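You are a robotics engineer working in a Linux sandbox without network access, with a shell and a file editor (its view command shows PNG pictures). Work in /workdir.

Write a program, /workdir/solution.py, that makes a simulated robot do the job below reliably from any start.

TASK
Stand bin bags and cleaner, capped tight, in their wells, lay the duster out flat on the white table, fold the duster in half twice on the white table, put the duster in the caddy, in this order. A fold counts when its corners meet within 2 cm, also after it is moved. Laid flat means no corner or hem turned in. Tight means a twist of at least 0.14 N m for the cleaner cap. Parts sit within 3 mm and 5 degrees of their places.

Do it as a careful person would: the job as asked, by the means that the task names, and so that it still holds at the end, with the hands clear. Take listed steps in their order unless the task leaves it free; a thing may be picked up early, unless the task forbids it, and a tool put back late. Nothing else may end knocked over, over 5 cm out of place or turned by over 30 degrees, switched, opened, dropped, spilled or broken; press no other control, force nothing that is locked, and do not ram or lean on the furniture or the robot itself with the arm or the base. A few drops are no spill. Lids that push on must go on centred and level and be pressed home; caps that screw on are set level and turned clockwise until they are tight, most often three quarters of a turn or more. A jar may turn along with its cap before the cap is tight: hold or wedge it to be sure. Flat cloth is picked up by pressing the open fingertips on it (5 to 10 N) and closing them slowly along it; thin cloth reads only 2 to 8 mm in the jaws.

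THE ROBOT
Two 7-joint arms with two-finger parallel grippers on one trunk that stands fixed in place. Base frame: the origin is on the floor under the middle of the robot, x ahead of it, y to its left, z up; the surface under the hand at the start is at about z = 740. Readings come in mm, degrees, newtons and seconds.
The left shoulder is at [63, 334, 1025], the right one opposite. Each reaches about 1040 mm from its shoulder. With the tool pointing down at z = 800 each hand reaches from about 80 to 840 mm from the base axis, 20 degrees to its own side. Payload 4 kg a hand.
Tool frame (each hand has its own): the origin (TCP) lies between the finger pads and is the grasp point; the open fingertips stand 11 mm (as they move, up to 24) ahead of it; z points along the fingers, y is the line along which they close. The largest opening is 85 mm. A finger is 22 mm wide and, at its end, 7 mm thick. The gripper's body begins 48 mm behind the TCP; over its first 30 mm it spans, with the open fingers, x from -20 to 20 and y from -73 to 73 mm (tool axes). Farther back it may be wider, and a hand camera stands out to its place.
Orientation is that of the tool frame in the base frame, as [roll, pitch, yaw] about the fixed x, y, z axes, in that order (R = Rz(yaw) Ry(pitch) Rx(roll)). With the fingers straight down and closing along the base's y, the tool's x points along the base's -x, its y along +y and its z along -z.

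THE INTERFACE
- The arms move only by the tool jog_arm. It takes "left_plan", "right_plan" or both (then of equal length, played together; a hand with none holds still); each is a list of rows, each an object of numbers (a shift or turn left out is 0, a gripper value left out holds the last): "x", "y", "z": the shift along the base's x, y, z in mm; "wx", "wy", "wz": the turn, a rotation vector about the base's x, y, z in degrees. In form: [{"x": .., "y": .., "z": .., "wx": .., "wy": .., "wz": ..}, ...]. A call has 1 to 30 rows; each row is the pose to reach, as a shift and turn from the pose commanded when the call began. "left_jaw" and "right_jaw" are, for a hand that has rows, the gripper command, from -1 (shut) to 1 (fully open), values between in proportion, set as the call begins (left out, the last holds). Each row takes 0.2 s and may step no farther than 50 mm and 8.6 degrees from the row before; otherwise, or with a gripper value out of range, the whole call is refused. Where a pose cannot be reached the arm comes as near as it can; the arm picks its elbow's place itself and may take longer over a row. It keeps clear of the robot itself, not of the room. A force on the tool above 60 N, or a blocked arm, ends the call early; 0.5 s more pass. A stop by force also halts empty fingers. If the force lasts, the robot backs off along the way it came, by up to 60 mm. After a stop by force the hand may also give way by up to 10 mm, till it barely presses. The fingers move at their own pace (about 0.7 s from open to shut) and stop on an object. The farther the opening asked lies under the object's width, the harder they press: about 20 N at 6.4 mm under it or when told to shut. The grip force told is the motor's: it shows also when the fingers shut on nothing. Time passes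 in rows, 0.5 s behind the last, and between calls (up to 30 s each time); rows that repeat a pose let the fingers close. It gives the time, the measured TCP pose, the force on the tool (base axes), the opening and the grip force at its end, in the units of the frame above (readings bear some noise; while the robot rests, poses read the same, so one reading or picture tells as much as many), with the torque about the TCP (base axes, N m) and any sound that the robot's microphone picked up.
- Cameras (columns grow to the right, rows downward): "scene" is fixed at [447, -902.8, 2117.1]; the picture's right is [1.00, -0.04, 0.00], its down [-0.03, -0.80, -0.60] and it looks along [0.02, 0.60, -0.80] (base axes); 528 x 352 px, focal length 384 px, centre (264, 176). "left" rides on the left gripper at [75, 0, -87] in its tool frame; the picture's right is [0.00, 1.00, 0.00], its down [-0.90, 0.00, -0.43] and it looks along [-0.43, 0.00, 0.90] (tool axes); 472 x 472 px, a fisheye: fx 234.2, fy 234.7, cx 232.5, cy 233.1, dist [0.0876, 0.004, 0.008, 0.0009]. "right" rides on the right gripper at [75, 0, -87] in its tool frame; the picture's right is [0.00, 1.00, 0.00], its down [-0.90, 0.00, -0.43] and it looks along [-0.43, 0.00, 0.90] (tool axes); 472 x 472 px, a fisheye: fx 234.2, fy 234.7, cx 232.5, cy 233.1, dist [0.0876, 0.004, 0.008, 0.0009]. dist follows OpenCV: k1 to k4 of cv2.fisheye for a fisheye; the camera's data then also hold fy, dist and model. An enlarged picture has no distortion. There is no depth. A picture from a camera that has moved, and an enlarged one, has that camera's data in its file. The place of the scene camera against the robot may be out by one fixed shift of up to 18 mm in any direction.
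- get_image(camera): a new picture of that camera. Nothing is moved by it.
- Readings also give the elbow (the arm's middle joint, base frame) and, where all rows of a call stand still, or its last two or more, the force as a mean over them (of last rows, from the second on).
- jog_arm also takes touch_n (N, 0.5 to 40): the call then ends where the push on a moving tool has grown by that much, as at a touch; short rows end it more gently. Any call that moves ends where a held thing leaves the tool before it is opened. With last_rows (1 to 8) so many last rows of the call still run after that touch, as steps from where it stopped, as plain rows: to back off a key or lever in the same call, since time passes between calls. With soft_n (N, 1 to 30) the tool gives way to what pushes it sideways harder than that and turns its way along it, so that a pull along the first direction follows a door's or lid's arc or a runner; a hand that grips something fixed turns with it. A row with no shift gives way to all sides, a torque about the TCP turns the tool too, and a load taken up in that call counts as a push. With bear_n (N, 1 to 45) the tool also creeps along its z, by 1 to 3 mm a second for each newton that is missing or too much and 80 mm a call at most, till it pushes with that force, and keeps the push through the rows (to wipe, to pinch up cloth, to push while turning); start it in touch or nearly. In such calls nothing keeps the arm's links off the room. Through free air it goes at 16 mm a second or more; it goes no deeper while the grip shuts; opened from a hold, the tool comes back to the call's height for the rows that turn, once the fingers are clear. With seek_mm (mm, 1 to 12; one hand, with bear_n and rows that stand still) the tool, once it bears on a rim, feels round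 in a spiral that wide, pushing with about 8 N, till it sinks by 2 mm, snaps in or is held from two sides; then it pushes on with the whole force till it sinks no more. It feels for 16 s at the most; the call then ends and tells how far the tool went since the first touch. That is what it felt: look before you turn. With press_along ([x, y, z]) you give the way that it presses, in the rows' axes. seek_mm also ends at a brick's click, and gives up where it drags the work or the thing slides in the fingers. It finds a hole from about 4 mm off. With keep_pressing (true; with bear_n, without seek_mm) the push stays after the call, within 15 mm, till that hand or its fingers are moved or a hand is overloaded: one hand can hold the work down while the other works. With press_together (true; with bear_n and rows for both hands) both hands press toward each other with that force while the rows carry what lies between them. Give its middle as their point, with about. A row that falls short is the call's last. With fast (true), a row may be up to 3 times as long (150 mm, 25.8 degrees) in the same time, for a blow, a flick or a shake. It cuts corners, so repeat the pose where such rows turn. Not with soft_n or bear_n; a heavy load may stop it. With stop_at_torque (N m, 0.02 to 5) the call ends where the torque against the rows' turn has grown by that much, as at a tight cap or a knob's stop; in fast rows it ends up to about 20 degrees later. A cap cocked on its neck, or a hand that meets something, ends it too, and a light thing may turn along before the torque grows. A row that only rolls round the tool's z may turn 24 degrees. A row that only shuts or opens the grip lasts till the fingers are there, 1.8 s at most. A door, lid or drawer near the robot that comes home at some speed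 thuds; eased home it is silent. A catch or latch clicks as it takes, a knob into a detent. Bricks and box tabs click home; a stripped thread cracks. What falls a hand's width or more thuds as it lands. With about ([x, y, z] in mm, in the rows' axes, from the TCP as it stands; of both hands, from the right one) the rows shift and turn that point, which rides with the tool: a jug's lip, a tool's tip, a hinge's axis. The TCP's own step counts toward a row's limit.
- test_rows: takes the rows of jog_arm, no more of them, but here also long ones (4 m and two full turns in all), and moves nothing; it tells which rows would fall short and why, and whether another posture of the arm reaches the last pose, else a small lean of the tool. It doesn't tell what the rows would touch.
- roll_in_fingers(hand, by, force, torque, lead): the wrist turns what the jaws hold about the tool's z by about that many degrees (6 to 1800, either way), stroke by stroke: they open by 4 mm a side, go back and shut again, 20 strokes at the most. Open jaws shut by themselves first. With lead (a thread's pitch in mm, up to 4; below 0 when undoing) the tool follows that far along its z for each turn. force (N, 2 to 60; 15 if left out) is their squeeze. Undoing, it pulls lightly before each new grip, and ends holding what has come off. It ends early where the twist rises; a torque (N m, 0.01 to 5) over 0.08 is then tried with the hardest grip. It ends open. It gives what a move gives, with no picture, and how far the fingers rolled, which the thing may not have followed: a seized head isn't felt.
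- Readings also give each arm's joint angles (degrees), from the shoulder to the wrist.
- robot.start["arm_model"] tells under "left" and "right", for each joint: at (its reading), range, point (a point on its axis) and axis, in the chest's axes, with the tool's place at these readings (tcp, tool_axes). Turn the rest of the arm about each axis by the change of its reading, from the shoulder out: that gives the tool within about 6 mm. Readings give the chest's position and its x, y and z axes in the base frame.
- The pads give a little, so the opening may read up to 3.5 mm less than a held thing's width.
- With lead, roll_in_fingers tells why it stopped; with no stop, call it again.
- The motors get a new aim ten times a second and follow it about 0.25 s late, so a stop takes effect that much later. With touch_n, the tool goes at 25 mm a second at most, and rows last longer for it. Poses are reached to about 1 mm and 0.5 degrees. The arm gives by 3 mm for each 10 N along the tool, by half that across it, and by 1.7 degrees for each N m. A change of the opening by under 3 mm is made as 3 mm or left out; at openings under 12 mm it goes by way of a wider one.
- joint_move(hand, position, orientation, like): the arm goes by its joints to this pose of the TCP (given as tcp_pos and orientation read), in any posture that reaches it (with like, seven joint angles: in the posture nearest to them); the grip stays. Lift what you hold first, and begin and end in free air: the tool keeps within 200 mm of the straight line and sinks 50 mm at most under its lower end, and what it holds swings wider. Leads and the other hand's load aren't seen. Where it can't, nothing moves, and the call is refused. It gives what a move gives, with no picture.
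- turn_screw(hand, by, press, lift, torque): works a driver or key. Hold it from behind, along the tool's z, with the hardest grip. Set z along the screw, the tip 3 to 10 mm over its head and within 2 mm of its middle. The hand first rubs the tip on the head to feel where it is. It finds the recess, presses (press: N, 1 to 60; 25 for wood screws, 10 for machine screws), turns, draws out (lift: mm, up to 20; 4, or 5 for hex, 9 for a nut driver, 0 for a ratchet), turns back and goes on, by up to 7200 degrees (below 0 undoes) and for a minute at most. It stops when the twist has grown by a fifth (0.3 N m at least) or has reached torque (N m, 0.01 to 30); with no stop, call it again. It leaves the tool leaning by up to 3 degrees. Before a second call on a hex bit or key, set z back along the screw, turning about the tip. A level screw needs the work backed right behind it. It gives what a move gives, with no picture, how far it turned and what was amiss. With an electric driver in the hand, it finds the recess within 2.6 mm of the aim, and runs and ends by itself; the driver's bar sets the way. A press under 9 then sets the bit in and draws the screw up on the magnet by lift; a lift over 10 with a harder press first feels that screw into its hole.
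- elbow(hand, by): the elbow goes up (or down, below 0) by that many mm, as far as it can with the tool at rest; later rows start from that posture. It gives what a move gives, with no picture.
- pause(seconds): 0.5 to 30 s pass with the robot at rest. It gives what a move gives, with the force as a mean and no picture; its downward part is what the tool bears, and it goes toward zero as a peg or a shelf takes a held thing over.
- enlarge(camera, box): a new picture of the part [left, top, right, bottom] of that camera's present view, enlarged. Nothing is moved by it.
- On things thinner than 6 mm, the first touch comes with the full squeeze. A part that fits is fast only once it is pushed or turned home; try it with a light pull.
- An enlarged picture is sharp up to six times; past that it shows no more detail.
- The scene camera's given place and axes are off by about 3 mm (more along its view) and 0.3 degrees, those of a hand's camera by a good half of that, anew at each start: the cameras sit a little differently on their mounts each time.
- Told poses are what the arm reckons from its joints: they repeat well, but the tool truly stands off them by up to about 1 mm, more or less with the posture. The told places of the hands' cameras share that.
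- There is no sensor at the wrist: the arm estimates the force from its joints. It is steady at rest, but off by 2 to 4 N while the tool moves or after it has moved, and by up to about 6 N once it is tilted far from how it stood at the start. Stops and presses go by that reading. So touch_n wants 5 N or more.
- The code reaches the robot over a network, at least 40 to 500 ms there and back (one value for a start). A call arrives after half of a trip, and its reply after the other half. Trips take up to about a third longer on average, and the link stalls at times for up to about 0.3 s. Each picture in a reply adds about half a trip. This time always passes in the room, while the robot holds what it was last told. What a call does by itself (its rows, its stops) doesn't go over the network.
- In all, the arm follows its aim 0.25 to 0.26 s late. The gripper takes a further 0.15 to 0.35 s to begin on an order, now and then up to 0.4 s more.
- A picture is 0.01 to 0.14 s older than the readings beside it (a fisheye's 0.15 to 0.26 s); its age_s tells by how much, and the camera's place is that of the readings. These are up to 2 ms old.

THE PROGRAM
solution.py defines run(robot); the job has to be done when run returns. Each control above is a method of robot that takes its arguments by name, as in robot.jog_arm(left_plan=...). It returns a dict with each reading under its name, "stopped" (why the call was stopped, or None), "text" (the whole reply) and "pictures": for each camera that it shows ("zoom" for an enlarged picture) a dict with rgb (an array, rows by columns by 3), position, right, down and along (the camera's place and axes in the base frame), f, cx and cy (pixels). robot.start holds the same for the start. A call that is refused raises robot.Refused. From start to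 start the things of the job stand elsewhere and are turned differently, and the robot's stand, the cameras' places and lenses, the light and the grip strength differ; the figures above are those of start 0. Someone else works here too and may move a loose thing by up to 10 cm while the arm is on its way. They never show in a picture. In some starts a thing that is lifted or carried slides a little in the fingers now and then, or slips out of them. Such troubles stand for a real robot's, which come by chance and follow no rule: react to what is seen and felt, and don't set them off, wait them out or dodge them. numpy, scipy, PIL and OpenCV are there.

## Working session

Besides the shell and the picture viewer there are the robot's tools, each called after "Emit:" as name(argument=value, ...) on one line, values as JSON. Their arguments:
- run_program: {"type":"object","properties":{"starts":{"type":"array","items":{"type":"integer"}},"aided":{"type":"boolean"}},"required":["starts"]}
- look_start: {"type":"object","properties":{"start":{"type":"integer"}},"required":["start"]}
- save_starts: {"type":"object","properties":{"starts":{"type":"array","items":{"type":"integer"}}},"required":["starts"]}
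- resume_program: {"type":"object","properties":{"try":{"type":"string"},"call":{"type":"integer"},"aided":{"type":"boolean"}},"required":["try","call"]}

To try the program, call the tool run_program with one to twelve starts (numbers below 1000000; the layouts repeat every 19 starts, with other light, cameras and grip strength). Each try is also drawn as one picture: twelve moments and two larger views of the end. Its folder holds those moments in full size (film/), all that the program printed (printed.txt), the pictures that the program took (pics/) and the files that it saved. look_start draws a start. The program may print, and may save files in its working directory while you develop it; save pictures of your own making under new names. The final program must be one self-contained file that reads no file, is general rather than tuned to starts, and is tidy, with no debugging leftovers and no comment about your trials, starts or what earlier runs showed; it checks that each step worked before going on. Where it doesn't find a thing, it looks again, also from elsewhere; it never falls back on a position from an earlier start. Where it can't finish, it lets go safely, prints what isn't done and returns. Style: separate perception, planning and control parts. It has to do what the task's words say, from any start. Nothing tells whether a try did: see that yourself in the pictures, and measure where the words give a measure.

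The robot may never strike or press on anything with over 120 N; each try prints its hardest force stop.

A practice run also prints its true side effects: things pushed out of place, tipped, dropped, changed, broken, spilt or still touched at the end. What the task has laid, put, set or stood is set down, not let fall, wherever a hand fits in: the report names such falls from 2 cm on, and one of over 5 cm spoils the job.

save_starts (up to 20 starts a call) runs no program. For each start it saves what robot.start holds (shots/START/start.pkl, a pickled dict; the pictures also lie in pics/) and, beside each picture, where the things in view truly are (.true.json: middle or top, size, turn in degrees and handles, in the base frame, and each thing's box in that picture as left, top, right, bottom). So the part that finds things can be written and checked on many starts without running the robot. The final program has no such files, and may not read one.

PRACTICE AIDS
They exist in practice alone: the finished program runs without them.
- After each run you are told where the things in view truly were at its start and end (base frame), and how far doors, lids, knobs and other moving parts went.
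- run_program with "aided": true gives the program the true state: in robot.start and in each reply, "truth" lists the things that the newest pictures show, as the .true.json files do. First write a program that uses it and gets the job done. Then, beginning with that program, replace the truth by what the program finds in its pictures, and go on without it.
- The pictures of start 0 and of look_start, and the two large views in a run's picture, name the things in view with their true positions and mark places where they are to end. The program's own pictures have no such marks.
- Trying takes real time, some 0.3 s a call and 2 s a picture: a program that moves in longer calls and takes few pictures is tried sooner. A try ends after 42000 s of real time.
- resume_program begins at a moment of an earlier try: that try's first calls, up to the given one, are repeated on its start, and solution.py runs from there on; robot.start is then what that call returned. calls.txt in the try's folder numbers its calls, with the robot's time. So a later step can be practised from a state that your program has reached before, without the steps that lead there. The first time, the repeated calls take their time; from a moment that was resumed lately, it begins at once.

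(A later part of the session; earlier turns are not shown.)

```bash
cd /workdir; cat src/h_things.py
```

```text
# ----------------------------------------------------------------------
# Looking round
# ----------------------------------------------------------------------

CLEAR_Z = 960.0
CADDY_VIEW = 305.0
REST = {"left": Pose(vec(400, 540, 1050), 200.0), "right": Pose(vec(430, -400, 1050), 180.0)}


class Scene:
    """What has been seen on the table, and the looks that find it."""

    def __init__(self, rig):
        self.rig = rig
        self.table = None
        self.caddy = None
        self.standing = {}
        self.lying = {}
        self.load = None

    def without(self, *things):
        return {thing: top for thing, top in self.standing.items() if thing not in things}

    def go(self, pose, opening=None):
        """Take the right hand to the pose over whatever stands in the way, and check its load."""
        rig = self.rig
        if self.load:
            rig.move({"right": low_way(rig.pose("right"), pose, self.load, self.standing, self.caddy)}, step=30, hold=1)
            self.check_load()
        else:
            rig.travel("right", pose, CLEAR_Z, opening=opening, hold=1)

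    def check_load(self):
        load, opening = self.load, self.rig.opening("right")
        if opening < load.width - 6:
            self.load = None
            self.rig.stay(["right"], 2, opening=opening + 10)
            raise Trouble(f"the {load.thing.name} is not between the fingers")
        if abs(opening - load.width) > 1.8 or self.rig.force("right")[2] > 12:
            self.load = replace(load, hang=load.hang + 16, width=opening)
            raise Trouble(f"the {load.thing.name} has slid in the fingers")

    def look_from(self, target, distance, yaw=180.0):
        if self.load:
            distance = max(distance, WELL_RIM_Z + 20 + self.load.hang - CAMERA_ON_TOOL[2] - target[2])
        self.go(viewing_pose("right", target, distance, yaw), opening=FULLY_OPEN)

    def locate_table(self):
        for place in ((430, 300), (370, 420), (470, 500), (330, 340)):
            self.rig.move({"left": Pose(vec(*place, 1050), 180.0)}, hold=1)
            self.table = find_table(self.rig.picture("left"))
            if self.table:
                self.rig.move({"left": REST["left"]})
                return
        raise Trouble("the white table's edges were not found")

    def measure_left_edge(self, x):
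        near = vec(x, self.table.high[1], TABLE_Z)
        self.rig.move({"left": viewing_pose("left", near, 350)}, hold=1)
        shift = vec(0, find_left_edge(self.rig.close_up("left", near, (75, 25)), near) - near[1])
        self.table = Table(self.table.low + shift, self.table.high + shift)

    def locate_caddy(self):
        """Find the caddy from above its middle, where its rim is its outline."""
        spots = [self.table.low + spot for spot in vec((290, 300), (290, 550), (400, 200), (150, 350))]
        middle = self.caddy.middle if self.caddy else spots.pop(0)
        for _ in range(8):
            target = at_height(middle, CADDY_RIM_Z)
            self.look_from(target, CADDY_VIEW)
            outline = blue_patch([self.rig.picture("right"), self.rig.close_up("right", target, (135, 175))],
                                 self.table)
            if outline is None:
                if not spots:
                    break
                middle = spots.pop(0)
                continue
            caddy, middle = fit_caddy(outline), (outline.min(0) + outline.max(0)) / 2
            if caddy and norm(caddy.middle - target[:2]) < 70:
                self.caddy = caddy
                return
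        raise Trouble("the caddy was not found")

    def top_of(self, thing, near, yaw=180.0, reach=25.0):
        """The middle of the thing's top, seen from straight above; None if it is not near there."""
        for look in range(4):
            self.look_from(near, 175, yaw)
            camera = self.rig.close_up("right", near, reach + thing.radius)
            top, clearness = find_rims(camera, thing, near, reach)
            if clearness > 0.5 and norm(top - near) < 5:
                return top
            if clearness > 0.35 and norm(top - near) >= 5:
                near, reach = top, 12.0
            elif look == 0 or clearness > 0.35:
                yaw += 40 if yaw < 200 else -40
            else:
                break
        return None

    def locate_well(self, well):
        """The well's rim, seen with the hand over the tray."""
        for _ in range(3):
            near = at_height(self.caddy.place(*WELL_PLACES[well]), WELL_RIM_Z)
            top = self.top_of(well, near, heading(self.caddy.to_tray), reach=14.0)
            if top is not None:
                return top
            self.locate_caddy()
        raise Trouble(f"the {well.name} was not found")

    def calibrate_camera(self):
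        """Measure how far the right camera's view is off, by the caddy's size and one well seen from two sides."""
        self.rig.correct_camera("right", CADDY_VIEW, self.caddy.scale)
        first = self.locate_well(SMALL_WELL)
        first_axes = self.rig.axes("right")
        second = self.top_of(SMALL_WELL, first, self.rig.pose("right").yaw + 170, reach=16.0)
        if second is not None:
            error = np.linalg.solve((first_axes - self.rig.axes("right"))[:2, :2], (first - second)[:2])
            if norm(error) < 9:
                self.rig.camera_error["right"] += np.append(error, 0)

    def side_views(self, depth, places):
        """Slanting views to both sides from each place along the table, `depth` in from its near edge."""
        views = []
        for along in places:
            self.look_from(at_height(self.table.low + vec(depth, along), TABLE_Z), 320)
            views += [SideView(self.rig.enlarged("right", box), self.table)
                      for box in ([25, 30, 255, 260], [215, 30, 445, 260])]
        return views

    def survey(self, things):
        """Find the things, standing or lying, looking from more places while one is missing."""
        self.standing = self.without(*things)
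        self.lying = {}
        area = self.table.with_neighbour.low, self.table.low + vec(540, 880)
        views = []
        for depth, places in ((170, (80, 250, 420, 590)), (330, (650, 450, 250, 80)), (90, (160, 340, 520, 720))):
            views += self.side_views(depth, places)
            things = [thing for thing in things if not self._stands(thing, likely_places(views, thing, *area))
                      and not self._lies(thing, likely_places(views[-8:], thing, *area,
                                                              level_axes(range(0, 360, 15)), step=6.0))]
            if not things:
                return
        raise Lost(f"the {things[0].name} was not found on the table")

    def _stands(self, thing, places):
        for match, middle, _ in places[:3]:
            top = self.top_of(thing, at_height(middle, TABLE_Z + thing.height)) if match > 0.3 else None
            if top is not None:
                self.standing[thing] = top
                return True
        return False

    def _lies(self, thing, places):
        return any(match > 0.25 and self.sees_lying(thing, middle) for match, middle, _ in places[:3])

    def sees_lying(self, thing, near):
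        """Whether the thing, seen from straight above, lies on its side near there."""
        for _ in range(3):
            self.look_from(near, 260)
            views = [SideView(self.rig.close_up("right", near, 120), self.table)]
            _, middle, axis = likely_places(views, thing, near - 50, near + 50, level_axes(range(0, 360, 10)))[0]
            places = likely_places(views, thing, middle - 8, middle + 8,
                                   level_axes(heading(axis) + np.arange(-24, 25, 2)), step=1.0)
            places = [place for place in places if place[0] > max(places[0][0] - 0.04, 0.5)]
            if not places:
                return False
            middle, axis = (np.mean([place[part] for place in places], axis=0) for part in (1, 2))
            if norm(middle - near) < 20:
                self.lying[thing] = middle, unit(axis)
                return True
            near = middle
        return False

    def locate(self, thing):
        """The thing's top as it stands now, searched for anew if it has moved; None if it lies on its side."""
        top = self.top_of(thing, self.standing[thing]) if thing in self.standing else None
        if top is not None:
            self.standing[thing] = top
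        elif not (thing in self.lying and self.sees_lying(thing, self.lying[thing][0])):
            self.survey([thing])
        return self.standing.get(thing)


# ----------------------------------------------------------------------
# Bin bags and cleaner
# ----------------------------------------------------------------------

class Stowing:
    """Stands the bin bags and the cleaner, capped tight, in their wells."""

    LEAST_TWIST = 0.22

    def __init__(self, rig, scene):
        self.rig, self.scene = rig, scene

    def persist(self, step, *arguments, tries=8):
        """Do the step, and begin it anew with empty hands as long as it meets trouble."""
        for left in reversed(range(tries)):
            try:
                return step(*arguments)
            except Trouble as trouble:
                print(f"Trouble: {trouble}.")
                self.free_hands()
                if not left or isinstance(trouble, Lost):
                    raise

    def free_hands(self):
        rig = self.rig
        rig.move({"right": rig.pose("right").at(CLEAR_Z)}, step=30)
        self.let_go_of_bottle()
        for _ in range(3):
            try:
                if self.scene.load:
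                    self.set_on_table(rig.point("right")[:2])
            except Trouble as trouble:
                print(f"Trouble: {trouble}.")

    # Picking and placing

    def pick(self, thing):
        rig, scene, hold = self.rig, self.scene, HOLDS[thing]
        top = self.upright_top(thing)
        opening = hold.width + 26
        pose = clearest_grasp("right", top + vec(0, 0, hold.hang - thing.height), opening, scene.without(thing),
                              scene.caddy)
        scene.go(pose.at(top[2] + 35), opening)
        rig.aim("right", pose.at(top[2] + 35))
        if not rig.move({"right": pose}, touch_n=10):
            raise Trouble(f"the fingers met something on their way round the {thing.name}")
        if not self.closes_on(hold.width):
            raise Trouble(f"the fingers did not close on the {thing.name}")
        scene.load = replace(hold, width=rig.opening("right"))
        del scene.standing[thing]

    def closes_on(self, width):
        """Shut the right hand; if it holds nothing that wide, open it again and say so."""
        self.rig.stay(["right"], 3, opening=0)
        if abs(self.rig.opening("right") - width + 1) < 4:
            return True
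        self.rig.stay(["right"], 2, opening=width + 24)
        return False

    def lower(self, place, rim_z, floor_z):
        """Lower the load past `rim_z` till it stands on `floor_z`; tell whether it got over halfway."""
        rig, hang = self.rig, self.scene.load.hang
        above = Pose(at_height(place, rim_z + hang + 14), rig.pose("right").yaw)
        self.scene.go(above)
        rig.aim("right", above)
        for seek in (rim_z > floor_z, False):
            rig.move({"right": rig.pose("right").at(floor_z + hang + 1)}, touch_n=7, step=3)
            self.scene.check_load()
            rig.stay(["right"], 3, bear_n=6)
            if rig.point("right")[2] - hang < max((rim_z + floor_z) / 2, TABLE_Z + 12):
                return True
            if seek:
                rig.stay(["right"], 2, bear_n=10, seek_mm=6)
        return False

    def let_go(self, floor_z):
        rig, scene = self.rig, self.scene
        hold, scene.load = scene.load, None
        scene.standing[hold.thing] = at_height(rig.point("right"), floor_z + hold.thing.height)
        rig.stay(["right"], 2, opening=hold.width + 22)
        rig.move({"right": rig.pose("right").at(CLEAR_Z)}, step=30)

    def set_on_table(self, wanted):
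        scene = self.scene
        for _ in range(3):
            spot = free_spot(wanted, scene.table, scene.caddy, scene.standing)
            if self.lower(spot, TABLE_Z, TABLE_Z):
                break
            wanted = spot + vec(60, 40)
        self.let_go(TABLE_Z)

    def stand_in_well(self, thing, well):
        scene = self.scene
        self.pick(thing)
        rim = scene.locate_well(well)
        if not self.lower(rim, WELL_RIM_Z, CADDY_FLOOR_Z):
            raise Trouble(f"the {thing.name} did not go down into the {well.name}")
        self.let_go(CADDY_FLOOR_Z)
        self.check_well(thing, well)

    def check_well(self, thing, well):
        scene = self.scene
        top = scene.top_of(thing, scene.standing[thing], reach=12.0)
        scene.locate_caddy()
        if top is None or norm(top[:2] - scene.caddy.place(*WELL_PLACES[well])) > 10:
            raise Trouble(f"the {thing.name} is not seen upright in the {well.name}")

    # Things that have slipped and fallen over

    def upright_top(self, thing):
        """The thing's top, once it stands the right way up."""
        scene = self.scene
        for _ in range(5):
            top = scene.locate(thing)
            if top is None:
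                self.stand_up(thing)
            elif thing is CAP and shows_hollow(self.rig.close_up("right", top, 25), top):
                self.turn_cap_over(top)
            else:
                return top
            self.rig.unwind("right", REST["right"])
        raise Trouble(f"the {thing.name} could not be stood up")

    def stand_up(self, thing):
        rig, scene = self.rig, self.scene
        site = tipping_site(scene.table, scene.caddy, scene.standing)
        self.shift_fallen(thing, *scene.lying.pop(thing), site)
        if not scene.sees_lying(thing, at_height(site, TABLE_Z + thing.radius)):
            raise Trouble(f"the {thing.name} is not where it was laid")
        middle, axis = scene.lying.pop(thing)
        if thing in (BOTTLE, CAPPED):
            label = middle + axis * (np.mean(thing.marked) - thing.height / 2)
            self.straddle(at_height(label - axis * 52, TABLE_Z + 27), axis, 2 * thing.radius)
            if self.closes_on(2 * thing.radius):
                rig.stay(["right"], 2, opening=2 * thing.radius + 24)
            else:
                middle, axis = 2 * label - middle, -axis
        grip_height = min(92.0, 0.76 * thing.height)
        self.tip(thing, middle + axis * (grip_height - thing.height / 2), axis, grip_height)
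        scene.standing[thing] = at_height(middle + axis * (grip_height - thing.height / 2), TABLE_Z + thing.height)

    def turn_cap_over(self, top):
        del self.scene.standing[CAP]
        site = tipping_site(self.scene.table, self.scene.caddy, self.scene.standing)
        self.shift_fallen(CAP, top, vec(0, 1, 0), site)
        self.tip(CAP, at_height(site, top[2] - 5), vec(0, -1, 0), CAP.radius)
        self.tip(CAP, at_height(site, TABLE_Z + CAP.radius), vec(0, -1, 0), CAP.height - 5)
        self.scene.standing[CAP] = at_height(site, top[2])

    def straddle(self, point, axis, width, then_turn=0.0):
        """Bring the open fingers down on both sides of something that runs along `axis`."""
        scene, easy = self.scene, easy_yaw("right", point) - then_turn / 2
        yaw = yaw_closing_along("right", point, left_of(axis), then_turn)
        poses = [Pose(point, yaw + flip) for flip in (0, 180, -180)
                 if abs(yaw + flip - easy) < 165 - abs(then_turn) / 2]
        pose = max(poses, key=lambda pose: min(clearance(pose, width + 24, scene.standing, scene.caddy), 10))
        scene.go(pose.shifted(z=60), width + 24)
        self.rig.move({"right": pose}, touch_n=12)

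    def shift_fallen(self, thing, middle, axis, site):
        """Lay the thing along y on the site, where the hand can lean over it from either end."""
        rig, scene = self.rig, self.scene
        turn, width = wrap(90 - heading(axis), 180), 2 * thing.radius
        along, aside = fallen_grip(thing, middle, axis, scene.caddy)
        for rolled in (0, 16, -16):
            place = middle[:2] + axis[:2] * along + left_of(axis) * (aside + rolled)
            self.straddle(at_height(place, TABLE_Z + 27), axis, width, turn)
            if self.closes_on(width):
                break
        else:
            raise Trouble(f"the fingers did not close on the fallen {thing.name}")
        grip = rig.pose("right")
        hang = grip.point[2] - TABLE_Z + 4
        load = Hold(replace(thing, radius=thing.height / 2 + abs(along) + 10), hang, width)
        goal = Pose(at_height(site + direction(heading(axis) + turn) * along, TABLE_Z + hang + 20), grip.yaw + turn)
        rig.move({"right": low_way(grip, goal, load, scene.standing, scene.caddy)}, step=30)
        self.put_down(TABLE_Z + 24, width)

    def tip(self, thing, point, axis, rest_height):
        """Turn the thing a quarter, so that the end toward `axis` comes up and `point` rests that high."""
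        rig, width = self.rig, 2 * thing.radius
        yaw = yaw_closing_along("right", point, left_of(axis))
        before = Pose(point, yaw, -45 * axis[:2]).backed(12)
        after = Pose(at_height(point, TABLE_Z + rest_height + 25), yaw, 45 * axis[:2]).backed(12)
        self.scene.go(before.backed(55), width + 24)
        rig.move({"right": before}, touch_n=12)
        if not self.closes_on(width):
            raise Trouble(f"the fingers did not close on the fallen {thing.name}")
        rig.move({"right": [before.at(after.point[2]), after]}, step=25, hold=1)
        self.put_down(after.point[2] - 28, width)

    def put_down(self, lowest, width):
        rig = self.rig
        rig.move({"right": rig.pose("right").at(lowest)}, touch_n=6, step=3)
        rig.stay(["right"], 2, opening=width + 24)
        clear = rig.pose("right").backed(55)
        rig.move({"right": [clear, clear.at(CLEAR_Z)]}, step=[15, 45])

    # The cap

    def cap_cleaner(self):
        """Stand the bottle where both hands reach it, hold it, set the cap on and turn it tight."""
        scene = self.scene
        if CAPPED not in scene.standing:
            wanted = vec(max(scene.table.low[0] + 90, 400), scene.caddy.middle[1] + 240)
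            site = free_spot(wanted, scene.table, scene.caddy, scene.without(BOTTLE))
            if BOTTLE not in scene.standing or norm(scene.standing[BOTTLE][:2] - site) > 30:
                self.pick(BOTTLE)
                self.set_on_table(site)
            self.pick(CAP)
            self.hold_bottle(BOTTLE)
            self.set_cap_on()
        else:
            self.hold_bottle(CAPPED)
        self.tighten_cap()
        self.let_go_of_bottle()

    def hold_bottle(self, bottle):
        rig, scene = self.rig, self.scene

        def seen():
            top = scene.top_of(bottle, scene.standing[bottle], yaw=265.0)
            if top is None:
                self.let_go_of_bottle()
                scene.survey([bottle])
                raise Trouble("the bottle is not where it was set down")
            scene.standing[bottle] = top
            return side_hold(top)

        hold = seen()
        rig.move({"left": [Pose(at_height(hold.point + vec(0, 260, 0), CLEAR_Z), hold.yaw, hold.lean * 0.7),
                           hold.backed(75).shifted(z=60), hold.backed(75)]}, opening=FULLY_OPEN)
        hold = seen()
        rig.aim("left", hold.backed(70))
        if not rig.move({"left": hold}, touch_n=10):
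            raise Trouble("the left hand met something on its way round the bottle")
        rig.stay(["left"], 3, opening=0)
        if abs(rig.opening("left") - 2 * bottle.radius + 2) > 4:
            raise Trouble("the left hand did not close on the bottle")
        seen()

    def let_go_of_bottle(self):
        rig = self.rig
        pose = rig.pose("left")
        if norm(pose.lean) > 45:
            rig.stay(["left"], 2, opening=FULLY_OPEN)
            rig.move({"left": [pose.backed(75), pose.backed(75).shifted(y=60, z=120), REST["left"]]},
                     step=[20, 45, 45])

    def set_cap_on(self):
        rig, scene = self.rig, self.scene
        neck = scene.standing[BOTTLE]
        if not self.lower(neck, neck[2], neck[2] - 9):
            raise Trouble("the cap did not go down over the neck")
        rig.stay(["right"], 2, opening=50)
        scene.load = None
        del scene.standing[BOTTLE]
        scene.standing[CAPPED] = at_height(neck, TABLE_Z + CAPPED.height)

    def tighten_cap(self):
        """Turn the cap stroke by stroke till, twice running, it bears a twist well over the one asked for."""
        rig = self.rig
        top = self.scene.standing[CAPPED]
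        grip = Pose(top + vec(0, 0, 8), easy_yaw("right", top) + 80)
        firm = 0
        for _ in range(12):
            if norm((rig.point("right") - top)[:2]) > 5:
                self.scene.go(grip.shifted(z=35), 56)
            rig.move({"right": grip}, opening=50)
            rig.aim("right", grip)
            rig.stay(["right"], 2, opening=0)
            if abs(rig.opening("right") - 2 * CAP.radius) > 3:
                raise Trouble("the fingers did not close on the cap")
            rig.stay(["right"], 3, bear_n=8)
            start = rig.point("right")[2]
            rig.roll("right", -30 if firm else -160, bear_n=8, stop_at_torque=0.45)
            sunk = start - rig.point("right")[2]
            rig.roll("right", -8)
            borne = rig.twist("right") - rig.twist("left")
            rig.stay(["right"], 2, opening=50)
            twist = (borne - rig.twist("right") + rig.twist("left")) / 2
            firm = firm + 1 if twist > self.LEAST_TWIST else 0
            grip = grip.shifted(z=-min(max(sunk, 0), 1.5))
            if firm == 2:
                rig.move({"right": rig.pose("right").at(CLEAR_Z)}, step=30)
                return
        raise Trouble("the cap did not get tight")
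```

```bash
cd /workdir && ls && wc -l src/* && cat src/f_cloth_planning.py
```

```text
dev
mont.py
pics
runs
shots
solution.py
src
start0
tmp
   131 src/a_geometry.py
   328 src/b_vision.py
   182 src/c_cloth_vision.py
   204 src/e_planning.py
   302 src/f_cloth_planning.py
   171 src/g_control.py
   471 src/h_things.py
   368 src/i_duster.py
    43 src/j_job.py
  2200 total


# ----------------------------------------------------------------------
# Pinches on the duster
# ----------------------------------------------------------------------

@dataclass(frozen=True)
class Stack:
    """How so many layers are pinched.

    The inner finger presses on them `bite` in from their edge.  The outer one, lower by `drop`,
    sweeps the edge in till it stands between the pads as a ridge about `ridge` wide.
    """
    layers: int
    bite: float
    drop: float
    ridge: float

    @property
    def opening(self):
        return self.bite + 8

    @property
    def top(self):
        return TABLE_Z + 2 + 4 * self.layers


SINGLE, DOUBLE, HEAP = Stack(1, 44, 0, 6), Stack(2, 54, 4, 10), Stack(6, 44, 0, 10)
CORNER_INSET = 22.0


@dataclass(frozen=True)
class Pinch:
    """A hand's pinch with its inner finger on `pin`; `inward` points from the outer finger to it."""
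    hand: str
    pin: np.ndarray
    inward: np.ndarray
    yaw: float
    stack: Stack = SINGLE
    tilt: float = 0.0
    centred: bool = False

    @staticmethod
    def on_edge(hand, edge, inward, yaw=None, stack=SINGLE):
        yaw = yaw_closing_along(hand, edge, inward) if yaw is None else yaw
        return Pinch(hand, edge + inward * stack.bite, inward, yaw, stack)

    def pose(self, opening, z):
        """The pose at that opening, with the inner fingertip on the pin at the height z."""
        lean = math.asin(min(self.stack.drop / (opening + 7), 0.38))
        to_middle = np.append(self.inward * math.cos(lean), math.sin(lean)) * -opening / 2 * (not self.centred)
        return Pose(at_height(self.pin, z) + to_middle, self.yaw,
                    self.inward * math.degrees(lean) + left_of(self.inward) * self.tilt).backed(tips_ahead(opening))

    @property
    def start(self):
        return self.pose(self.stack.opening, self.stack.top)

    def possible(self, table, caddy, most_strain=6):
        return (table.holds(self.pin - self.inward * self.stack.bite, 6)
                and abs(self.yaw - easy_yaw(self.hand, self.pin)) < 160
                and clearance(self.start, self.stack.opening, {}, caddy) > 4
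                and strain(self.hand, self.start) <= most_strain)


def flat_middle(table, caddy):
    """Where the duster is laid out: beside the caddy and as near as both hands work well."""
    return vec(max(table.low[0] + 20, 310), caddy.middle[1] + CADDY_SIZE[1] / 2 + 50) + DUSTER_SIDE / 2


def hem_point(run, distance):
    """The point so far along a line that has the cloth on its left, and the way into the cloth."""
    index = round(distance / RUN_STEP)
    inward = left_of(unit(run[min(index + 7, len(run) - 1)] - run[max(index - 7, 0)]))
    return run[index] + inward * 2, inward


def run_length(run):
    return (len(run) - 1) * RUN_STEP


@dataclass
class Spread:
    """Two pinches on one hem, `span` apart along it; the cloth is to trail toward `side` * x."""
    pinches: dict
    span: float
    side: int

    @property
    def chord(self):
        return self.pinches["left"].pin - self.pinches["right"].pin

    @property
    def turn(self):
        return wrap(90 - heading(self.chord))

    def end_yaw(self, hand):
        pinch = self.pinches[hand]
        return pinch.yaw + self.turn + wrap(heading(vec(self.side, 0)) - heading(pinch.inward) - self.turn)

    def spare_room(self, middle):
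        """The gap between the hands where they are nearest; none if a wrist would come to its end."""
        room = min(norm(self.chord), self.span)
        for hand, way in zip(HANDS, (1, -1)):
            if abs(self.end_yaw(hand) - easy_yaw(hand, middle + vec(-100, way * 100))) > 160:
                return 0.0
            room -= 55 if direction(self.end_yaw(hand) + 180)[1] * way > 0 else 100
        return room

    def ways(self, middle):
        """Lift the duster till it hangs from the taut hem, then lay it down, drawing it along."""
        bite = SINGLE.bite
        end = middle + vec(self.side * (bite - DUSTER_SIDE / 2), (DUSTER_SIDE - 2 * CORNER_INSET - self.span) / 4)
        start = (self.pinches["left"].pin + self.pinches["right"].pin) / 2
        hung = end + vec(self.side * (DUSTER_SIDE + 38), 0)
        ways = {}
        for hand, way in zip(HANDS, (1, -1)):
            yaw, end_yaw = self.pinches[hand].yaw, self.end_yaw(hand)
            ways[hand] = []
            for share, height in ((0, 70), (0.2, 170), (0.4, 240), (0.6, 290), (0.8, 330), (1, 330)):
                width = norm(self.chord) + (self.span - 3 - norm(self.chord)) * share
                aside = direction(heading(self.chord) + self.turn * share) * way * width / 2
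                tips = at_height(start + (hung - start) * share + aside, TABLE_Z + height)
                ways[hand].append(tips_pose(hand, tips, yaw + (end_yaw - yaw) * share))
            for to_go, height in ((DUSTER_SIDE + 38, 286), (DUSTER_SIDE - 50, 248), (76, 36), (0, 10)):
                tips = at_height(end + vec(self.side * to_go, 0) + aside, TABLE_Z + height)
                ways[hand].append(tips_pose(hand, tips, end_yaw))
        return ways


def plan_spread(runs, table, caddy, chance, least_turn):
    """The widest two-handed hold on a hem that has to turn by `least_turn`; None if none is wide enough."""
    middle = flat_middle(table, caddy)
    best, best_worth = None, 0.0
    for run in runs:
        luck = chance.uniform(0, 25)
        for insets in product(CORNER_INSET + 2 + vec(0, 25, 50, 80), repeat=2):
            span = run_length(run) - sum(insets)
            if span < 125 or span > DUSTER_SIDE - 30 or span + luck < best_worth:
                continue
            ends = [hem_point(run, insets[0]), hem_point(run, run_length(run) - insets[1])]
            for side, *flips in product((1, -1), (0, 180, -180), (0, 180, -180)):
                spread = Spread({hand: Pinch.on_edge(hand, *end, yaw_closing_along(hand, *end) + flip)
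                                 for hand, end, flip in zip(HANDS, ends[::side], flips)}, span, side)
                room = spread.spare_room(middle)
                worth = span + luck - abs(spread.turn) / 6 - max(60 - room, 0) / 4
                if (worth > best_worth and room > 15 and least_turn <= abs(spread.turn) < 95
                        and all(pinch.possible(table, caddy) for pinch in spread.pinches.values())):
                    best, best_worth = spread, worth
    return best


def plan_trail(view, table, caddy, chance):
    """A left-handed pinch, at a corner if there is one, and the yaw at which the cloth trails from it."""
    options = []
    for run in view.hem_runs():
        length = run_length(run)
        for tip, distance, aslant in ((run[0], CORNER_INSET, 45), (run[-1], length - CORNER_INSET, -45)):
            edge, inward = hem_point(run, distance)
            at_corner = view.corners_near(tip, direction(heading(inward) - aslant), 10)
            options.append((min(length, 120) + 100 * bool(at_corner), edge, inward, aslant, SINGLE))
    outline = view.outline()
    for distance in np.arange(20, run_length(outline) - 20, 40):
        edge, inward = hem_point(outline, distance)
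        options.append((norm(edge - outline.mean(0)) / 4, edge, inward, 0, DOUBLE))
    for _, edge, inward, aslant, stack in sorted(options, key=lambda option: chance.uniform(0, 70) - option[0]):
        turn = wrap(-90 + aslant - heading(inward))
        pinch = Pinch.on_edge("left", edge, inward, yaw_closing_along("left", edge, inward, turn), stack)
        if pinch.possible(table, caddy, most_strain=15):
            return pinch, turn
    return None


def trail_way(pinch, turn, middle):
    """Lift the duster till it hangs free, then lay it down, drawing it away from the caddy."""
    x = middle[0] - 20
    stops = [(x, middle[1] + 60, 330), (x, middle[1] - 110, 420), (x, middle[1] + 140, 90), (x, middle[1] + 230, 10)]
    return ([tips_pose("left", at_height(pinch.pin, TABLE_Z + 110), pinch.yaw)]
            + [tips_pose("left", vec(x, y, TABLE_Z + height), pinch.yaw + turn) for x, y, height in stops])


def tray_pinch(view, caddy):
    """A right-handed pinch on the duster where it lies in the tray; None if it does not lie there."""
    places = view.place(np.argwhere(view.morph(view.mask, cv2.MORPH_ERODE, 36)))
    distances = np.linalg.norm(places - caddy.place(0, 62), axis=1)
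    if not len(places) or distances.min() > 58:
        return None
    across = -left_of(caddy.to_tray)
    return Pinch("right", places[distances.argmin()], across, heading(across) + 270, HEAP, centred=True)


def fetch_way(pinch, middle):
    """Lift the duster out of the tray till it hangs free, and lay it on the table."""
    stops = [(pinch.pin, 340), (middle + vec(-60, -30), 340), (middle + vec(-60, -30), 200), (middle, 25)]
    return [tips_pose("right", at_height(place, TABLE_Z + height), pinch.yaw) for place, height in stops]


# ----------------------------------------------------------------------
# Ways of the two folds and into the tray
# ----------------------------------------------------------------------

RIDGE = Stack(1, 36, 0, 6)
DRAPE_LEAN = 50.0
END_OVERHANG, PACK_OVERHANG = 27.0, 30.0
END_SKEW = 28.0
SPRING_BACK = 4.0
PULLED_DIAGONALS = (422.0, 444.0)


def smoothing_strokes(corners):
    """Pairs of strokes, {hand: (place, shift)}, that pull the flat duster taut along each diagonal.

    The second pair pulls a little more.  That shifts the upper half to the right in the first fold,
    and so gives the lower half some of the length that it needs to go round it in the second one.
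    """
    pairs = []
    for left, right, length in zip((2, 3), (0, 1), PULLED_DIAGONALS):
        diagonal = corners[left] - corners[right]
        out, pull = unit(diagonal), np.clip(length - norm(diagonal), 6, 40) / 2
        pairs.append({"left": (corners[left] - out * 36, out * pull),
                      "right": (corners[right] + out * 36, -out * pull)})
    return pairs


def ridge_pinches(corners):
    """Pinches on both ends of the flat duster's middle line."""
    ends = {"left": (corners[2] + corners[3]) / 2, "right": (corners[0] + corners[1]) / 2}
    left = unit(ends["left"] - ends["right"])
    return {hand: Pinch(hand, ends[hand] - side * left * 12, -left_of(left), heading(left) + 90 + 90 * side,
                        RIDGE, centred=True)
            for hand, side in zip(HANDS, (1, -1))}


def strip_edge(table, caddy):
    """Where the middle of the open edge, the far one, is to lie after the first fold."""
    return vec(max(table.low[0] + 175, 560), flat_middle(table, caddy)[1] + 40)


def ridge_ways(pinches, edge):
    """Lift the middle line till both halves hang together, then lay them down with their ends at `edge`."""
    start = (pinches["left"].pin + pinches["right"].pin) / 2
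    chord = pinches["left"].pin - pinches["right"].pin
    turn = wrap(90 - heading(chord))
    ways = {}
    for (hand, pinch), side in zip(pinches.items(), (1, -1)):
        lifted = pinch.pin + (edge - start) * vec(0, 0.4)
        ways[hand] = [tips_pose(hand, at_height(lifted, TABLE_Z + 160), pinch.yaw)]
        for along, height, lean in ((54, 150, 1), (54, 128, 1), (4, 105, 1), (-46, 75, 0.8), (-86, 40, 0.6),
                                    (-116, 12, 0.5), (-126, 10, 0)):
            tips = at_height(edge + vec(along, side * norm(chord) / 2), TABLE_Z + height)
            ways[hand].append(tips_pose(hand, tips, pinch.yaw + turn, (lean * DRAPE_LEAN, 0)))
    return ways


def end_pose(tips, left, pitch):
    """The left hand holding the strip's end flat; at a pitch over 0 its fingers point to the right."""
    yaw = heading(left) + 90
    swing = turn_matrix(np.append(left_of(left), 0) * pitch) @ turn_matrix(np.append(left, 0) * -END_SKEW)
    return Pose.from_axes(tips, swing @ Pose(tips, yaw).axes, yaw).backed(tips_ahead(0))


def flip_way(strip, length, table, inset):
    """From a grip on the strip's overhanging left end, an arch that turns this end over onto the right one."""
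    corner = strip.corner(1, 1)
    start = vec((corner - strip.ahead * inset)[0], table.high[1] + 6, TABLE_Z + 5)
    depth, bite = np.array([strip.ahead, strip.left]) @ (corner - start[:2])
    short_of_end = bite + (length - EVEN_STRIP) / 2 - SPRING_BACK
    goal = at_height(strip.corner(1, -1) - strip.ahead * depth + strip.left * short_of_end, TABLE_Z + 29)
    way = []
    for share in np.linspace(0, 1, 13):
        gone = (share + 1 - math.cos(math.pi * share)) / 3
        tips = start + (goal - start) * gone + vec(0, 0, 95 * math.sin(math.pi * share))
        way.append(end_pose(tips, strip.left, 58 - 118 * ramp(share, 0, 0.85)))
    return way


def overhang_place(table):
    """Where the folded duster's open corner stands out over the table's near edge, for the left hand."""
    return vec(table.low[0] - PACK_OVERHANG, min(table.high[1] - 25, 515))


CLAMP_HEADING = -75.0


def clamp_pose(tips, lean, turn=0.0, roll=0.0):
    """The left hand, reaching in from the left with one finger over the other till it is rolled."""
    way = CLAMP_HEADING + turn
    return Pose(tips, way + 270 + roll, direction(way) * lean).backed(tips_ahead(0))


def tray_way(clamped, caddy):
    """Lift the duster by its corners till it hangs, take it over the tray and lay it down, drawing it along."""
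    way = [clamp_pose(at_height(clamped + vec(x, y), TABLE_Z + height), lean, roll=roll)
           for x, y, height, lean, roll in ((3, 0, 30, 66, 8), (22, -8, 80, 60, 27), (50, -25, 130, 54, 44),
                                            (80, -45, 225, 48, 55))]
    turn = heading(caddy.to_tray) - 100
    ahead, left = direction(turn), direction(turn + 90)
    end = caddy.tray - ahead * 60 + left * 22
    return way + [clamp_pose(at_height(end + ahead * x + left * y, TABLE_Z + height), lean, turn, roll)
                  for x, y, height, lean, roll in ((115, -48, 225, 48, 55), (115, -48, 170, 48, 55),
                                                   (98, -38, 138, 48, 50), (68, -22, 106, 48, 41),
                                                   (38, -10, 78, 53, 27), (12, -2, 52, 55, 11), (0, 0, 38, 55, 0))]
```

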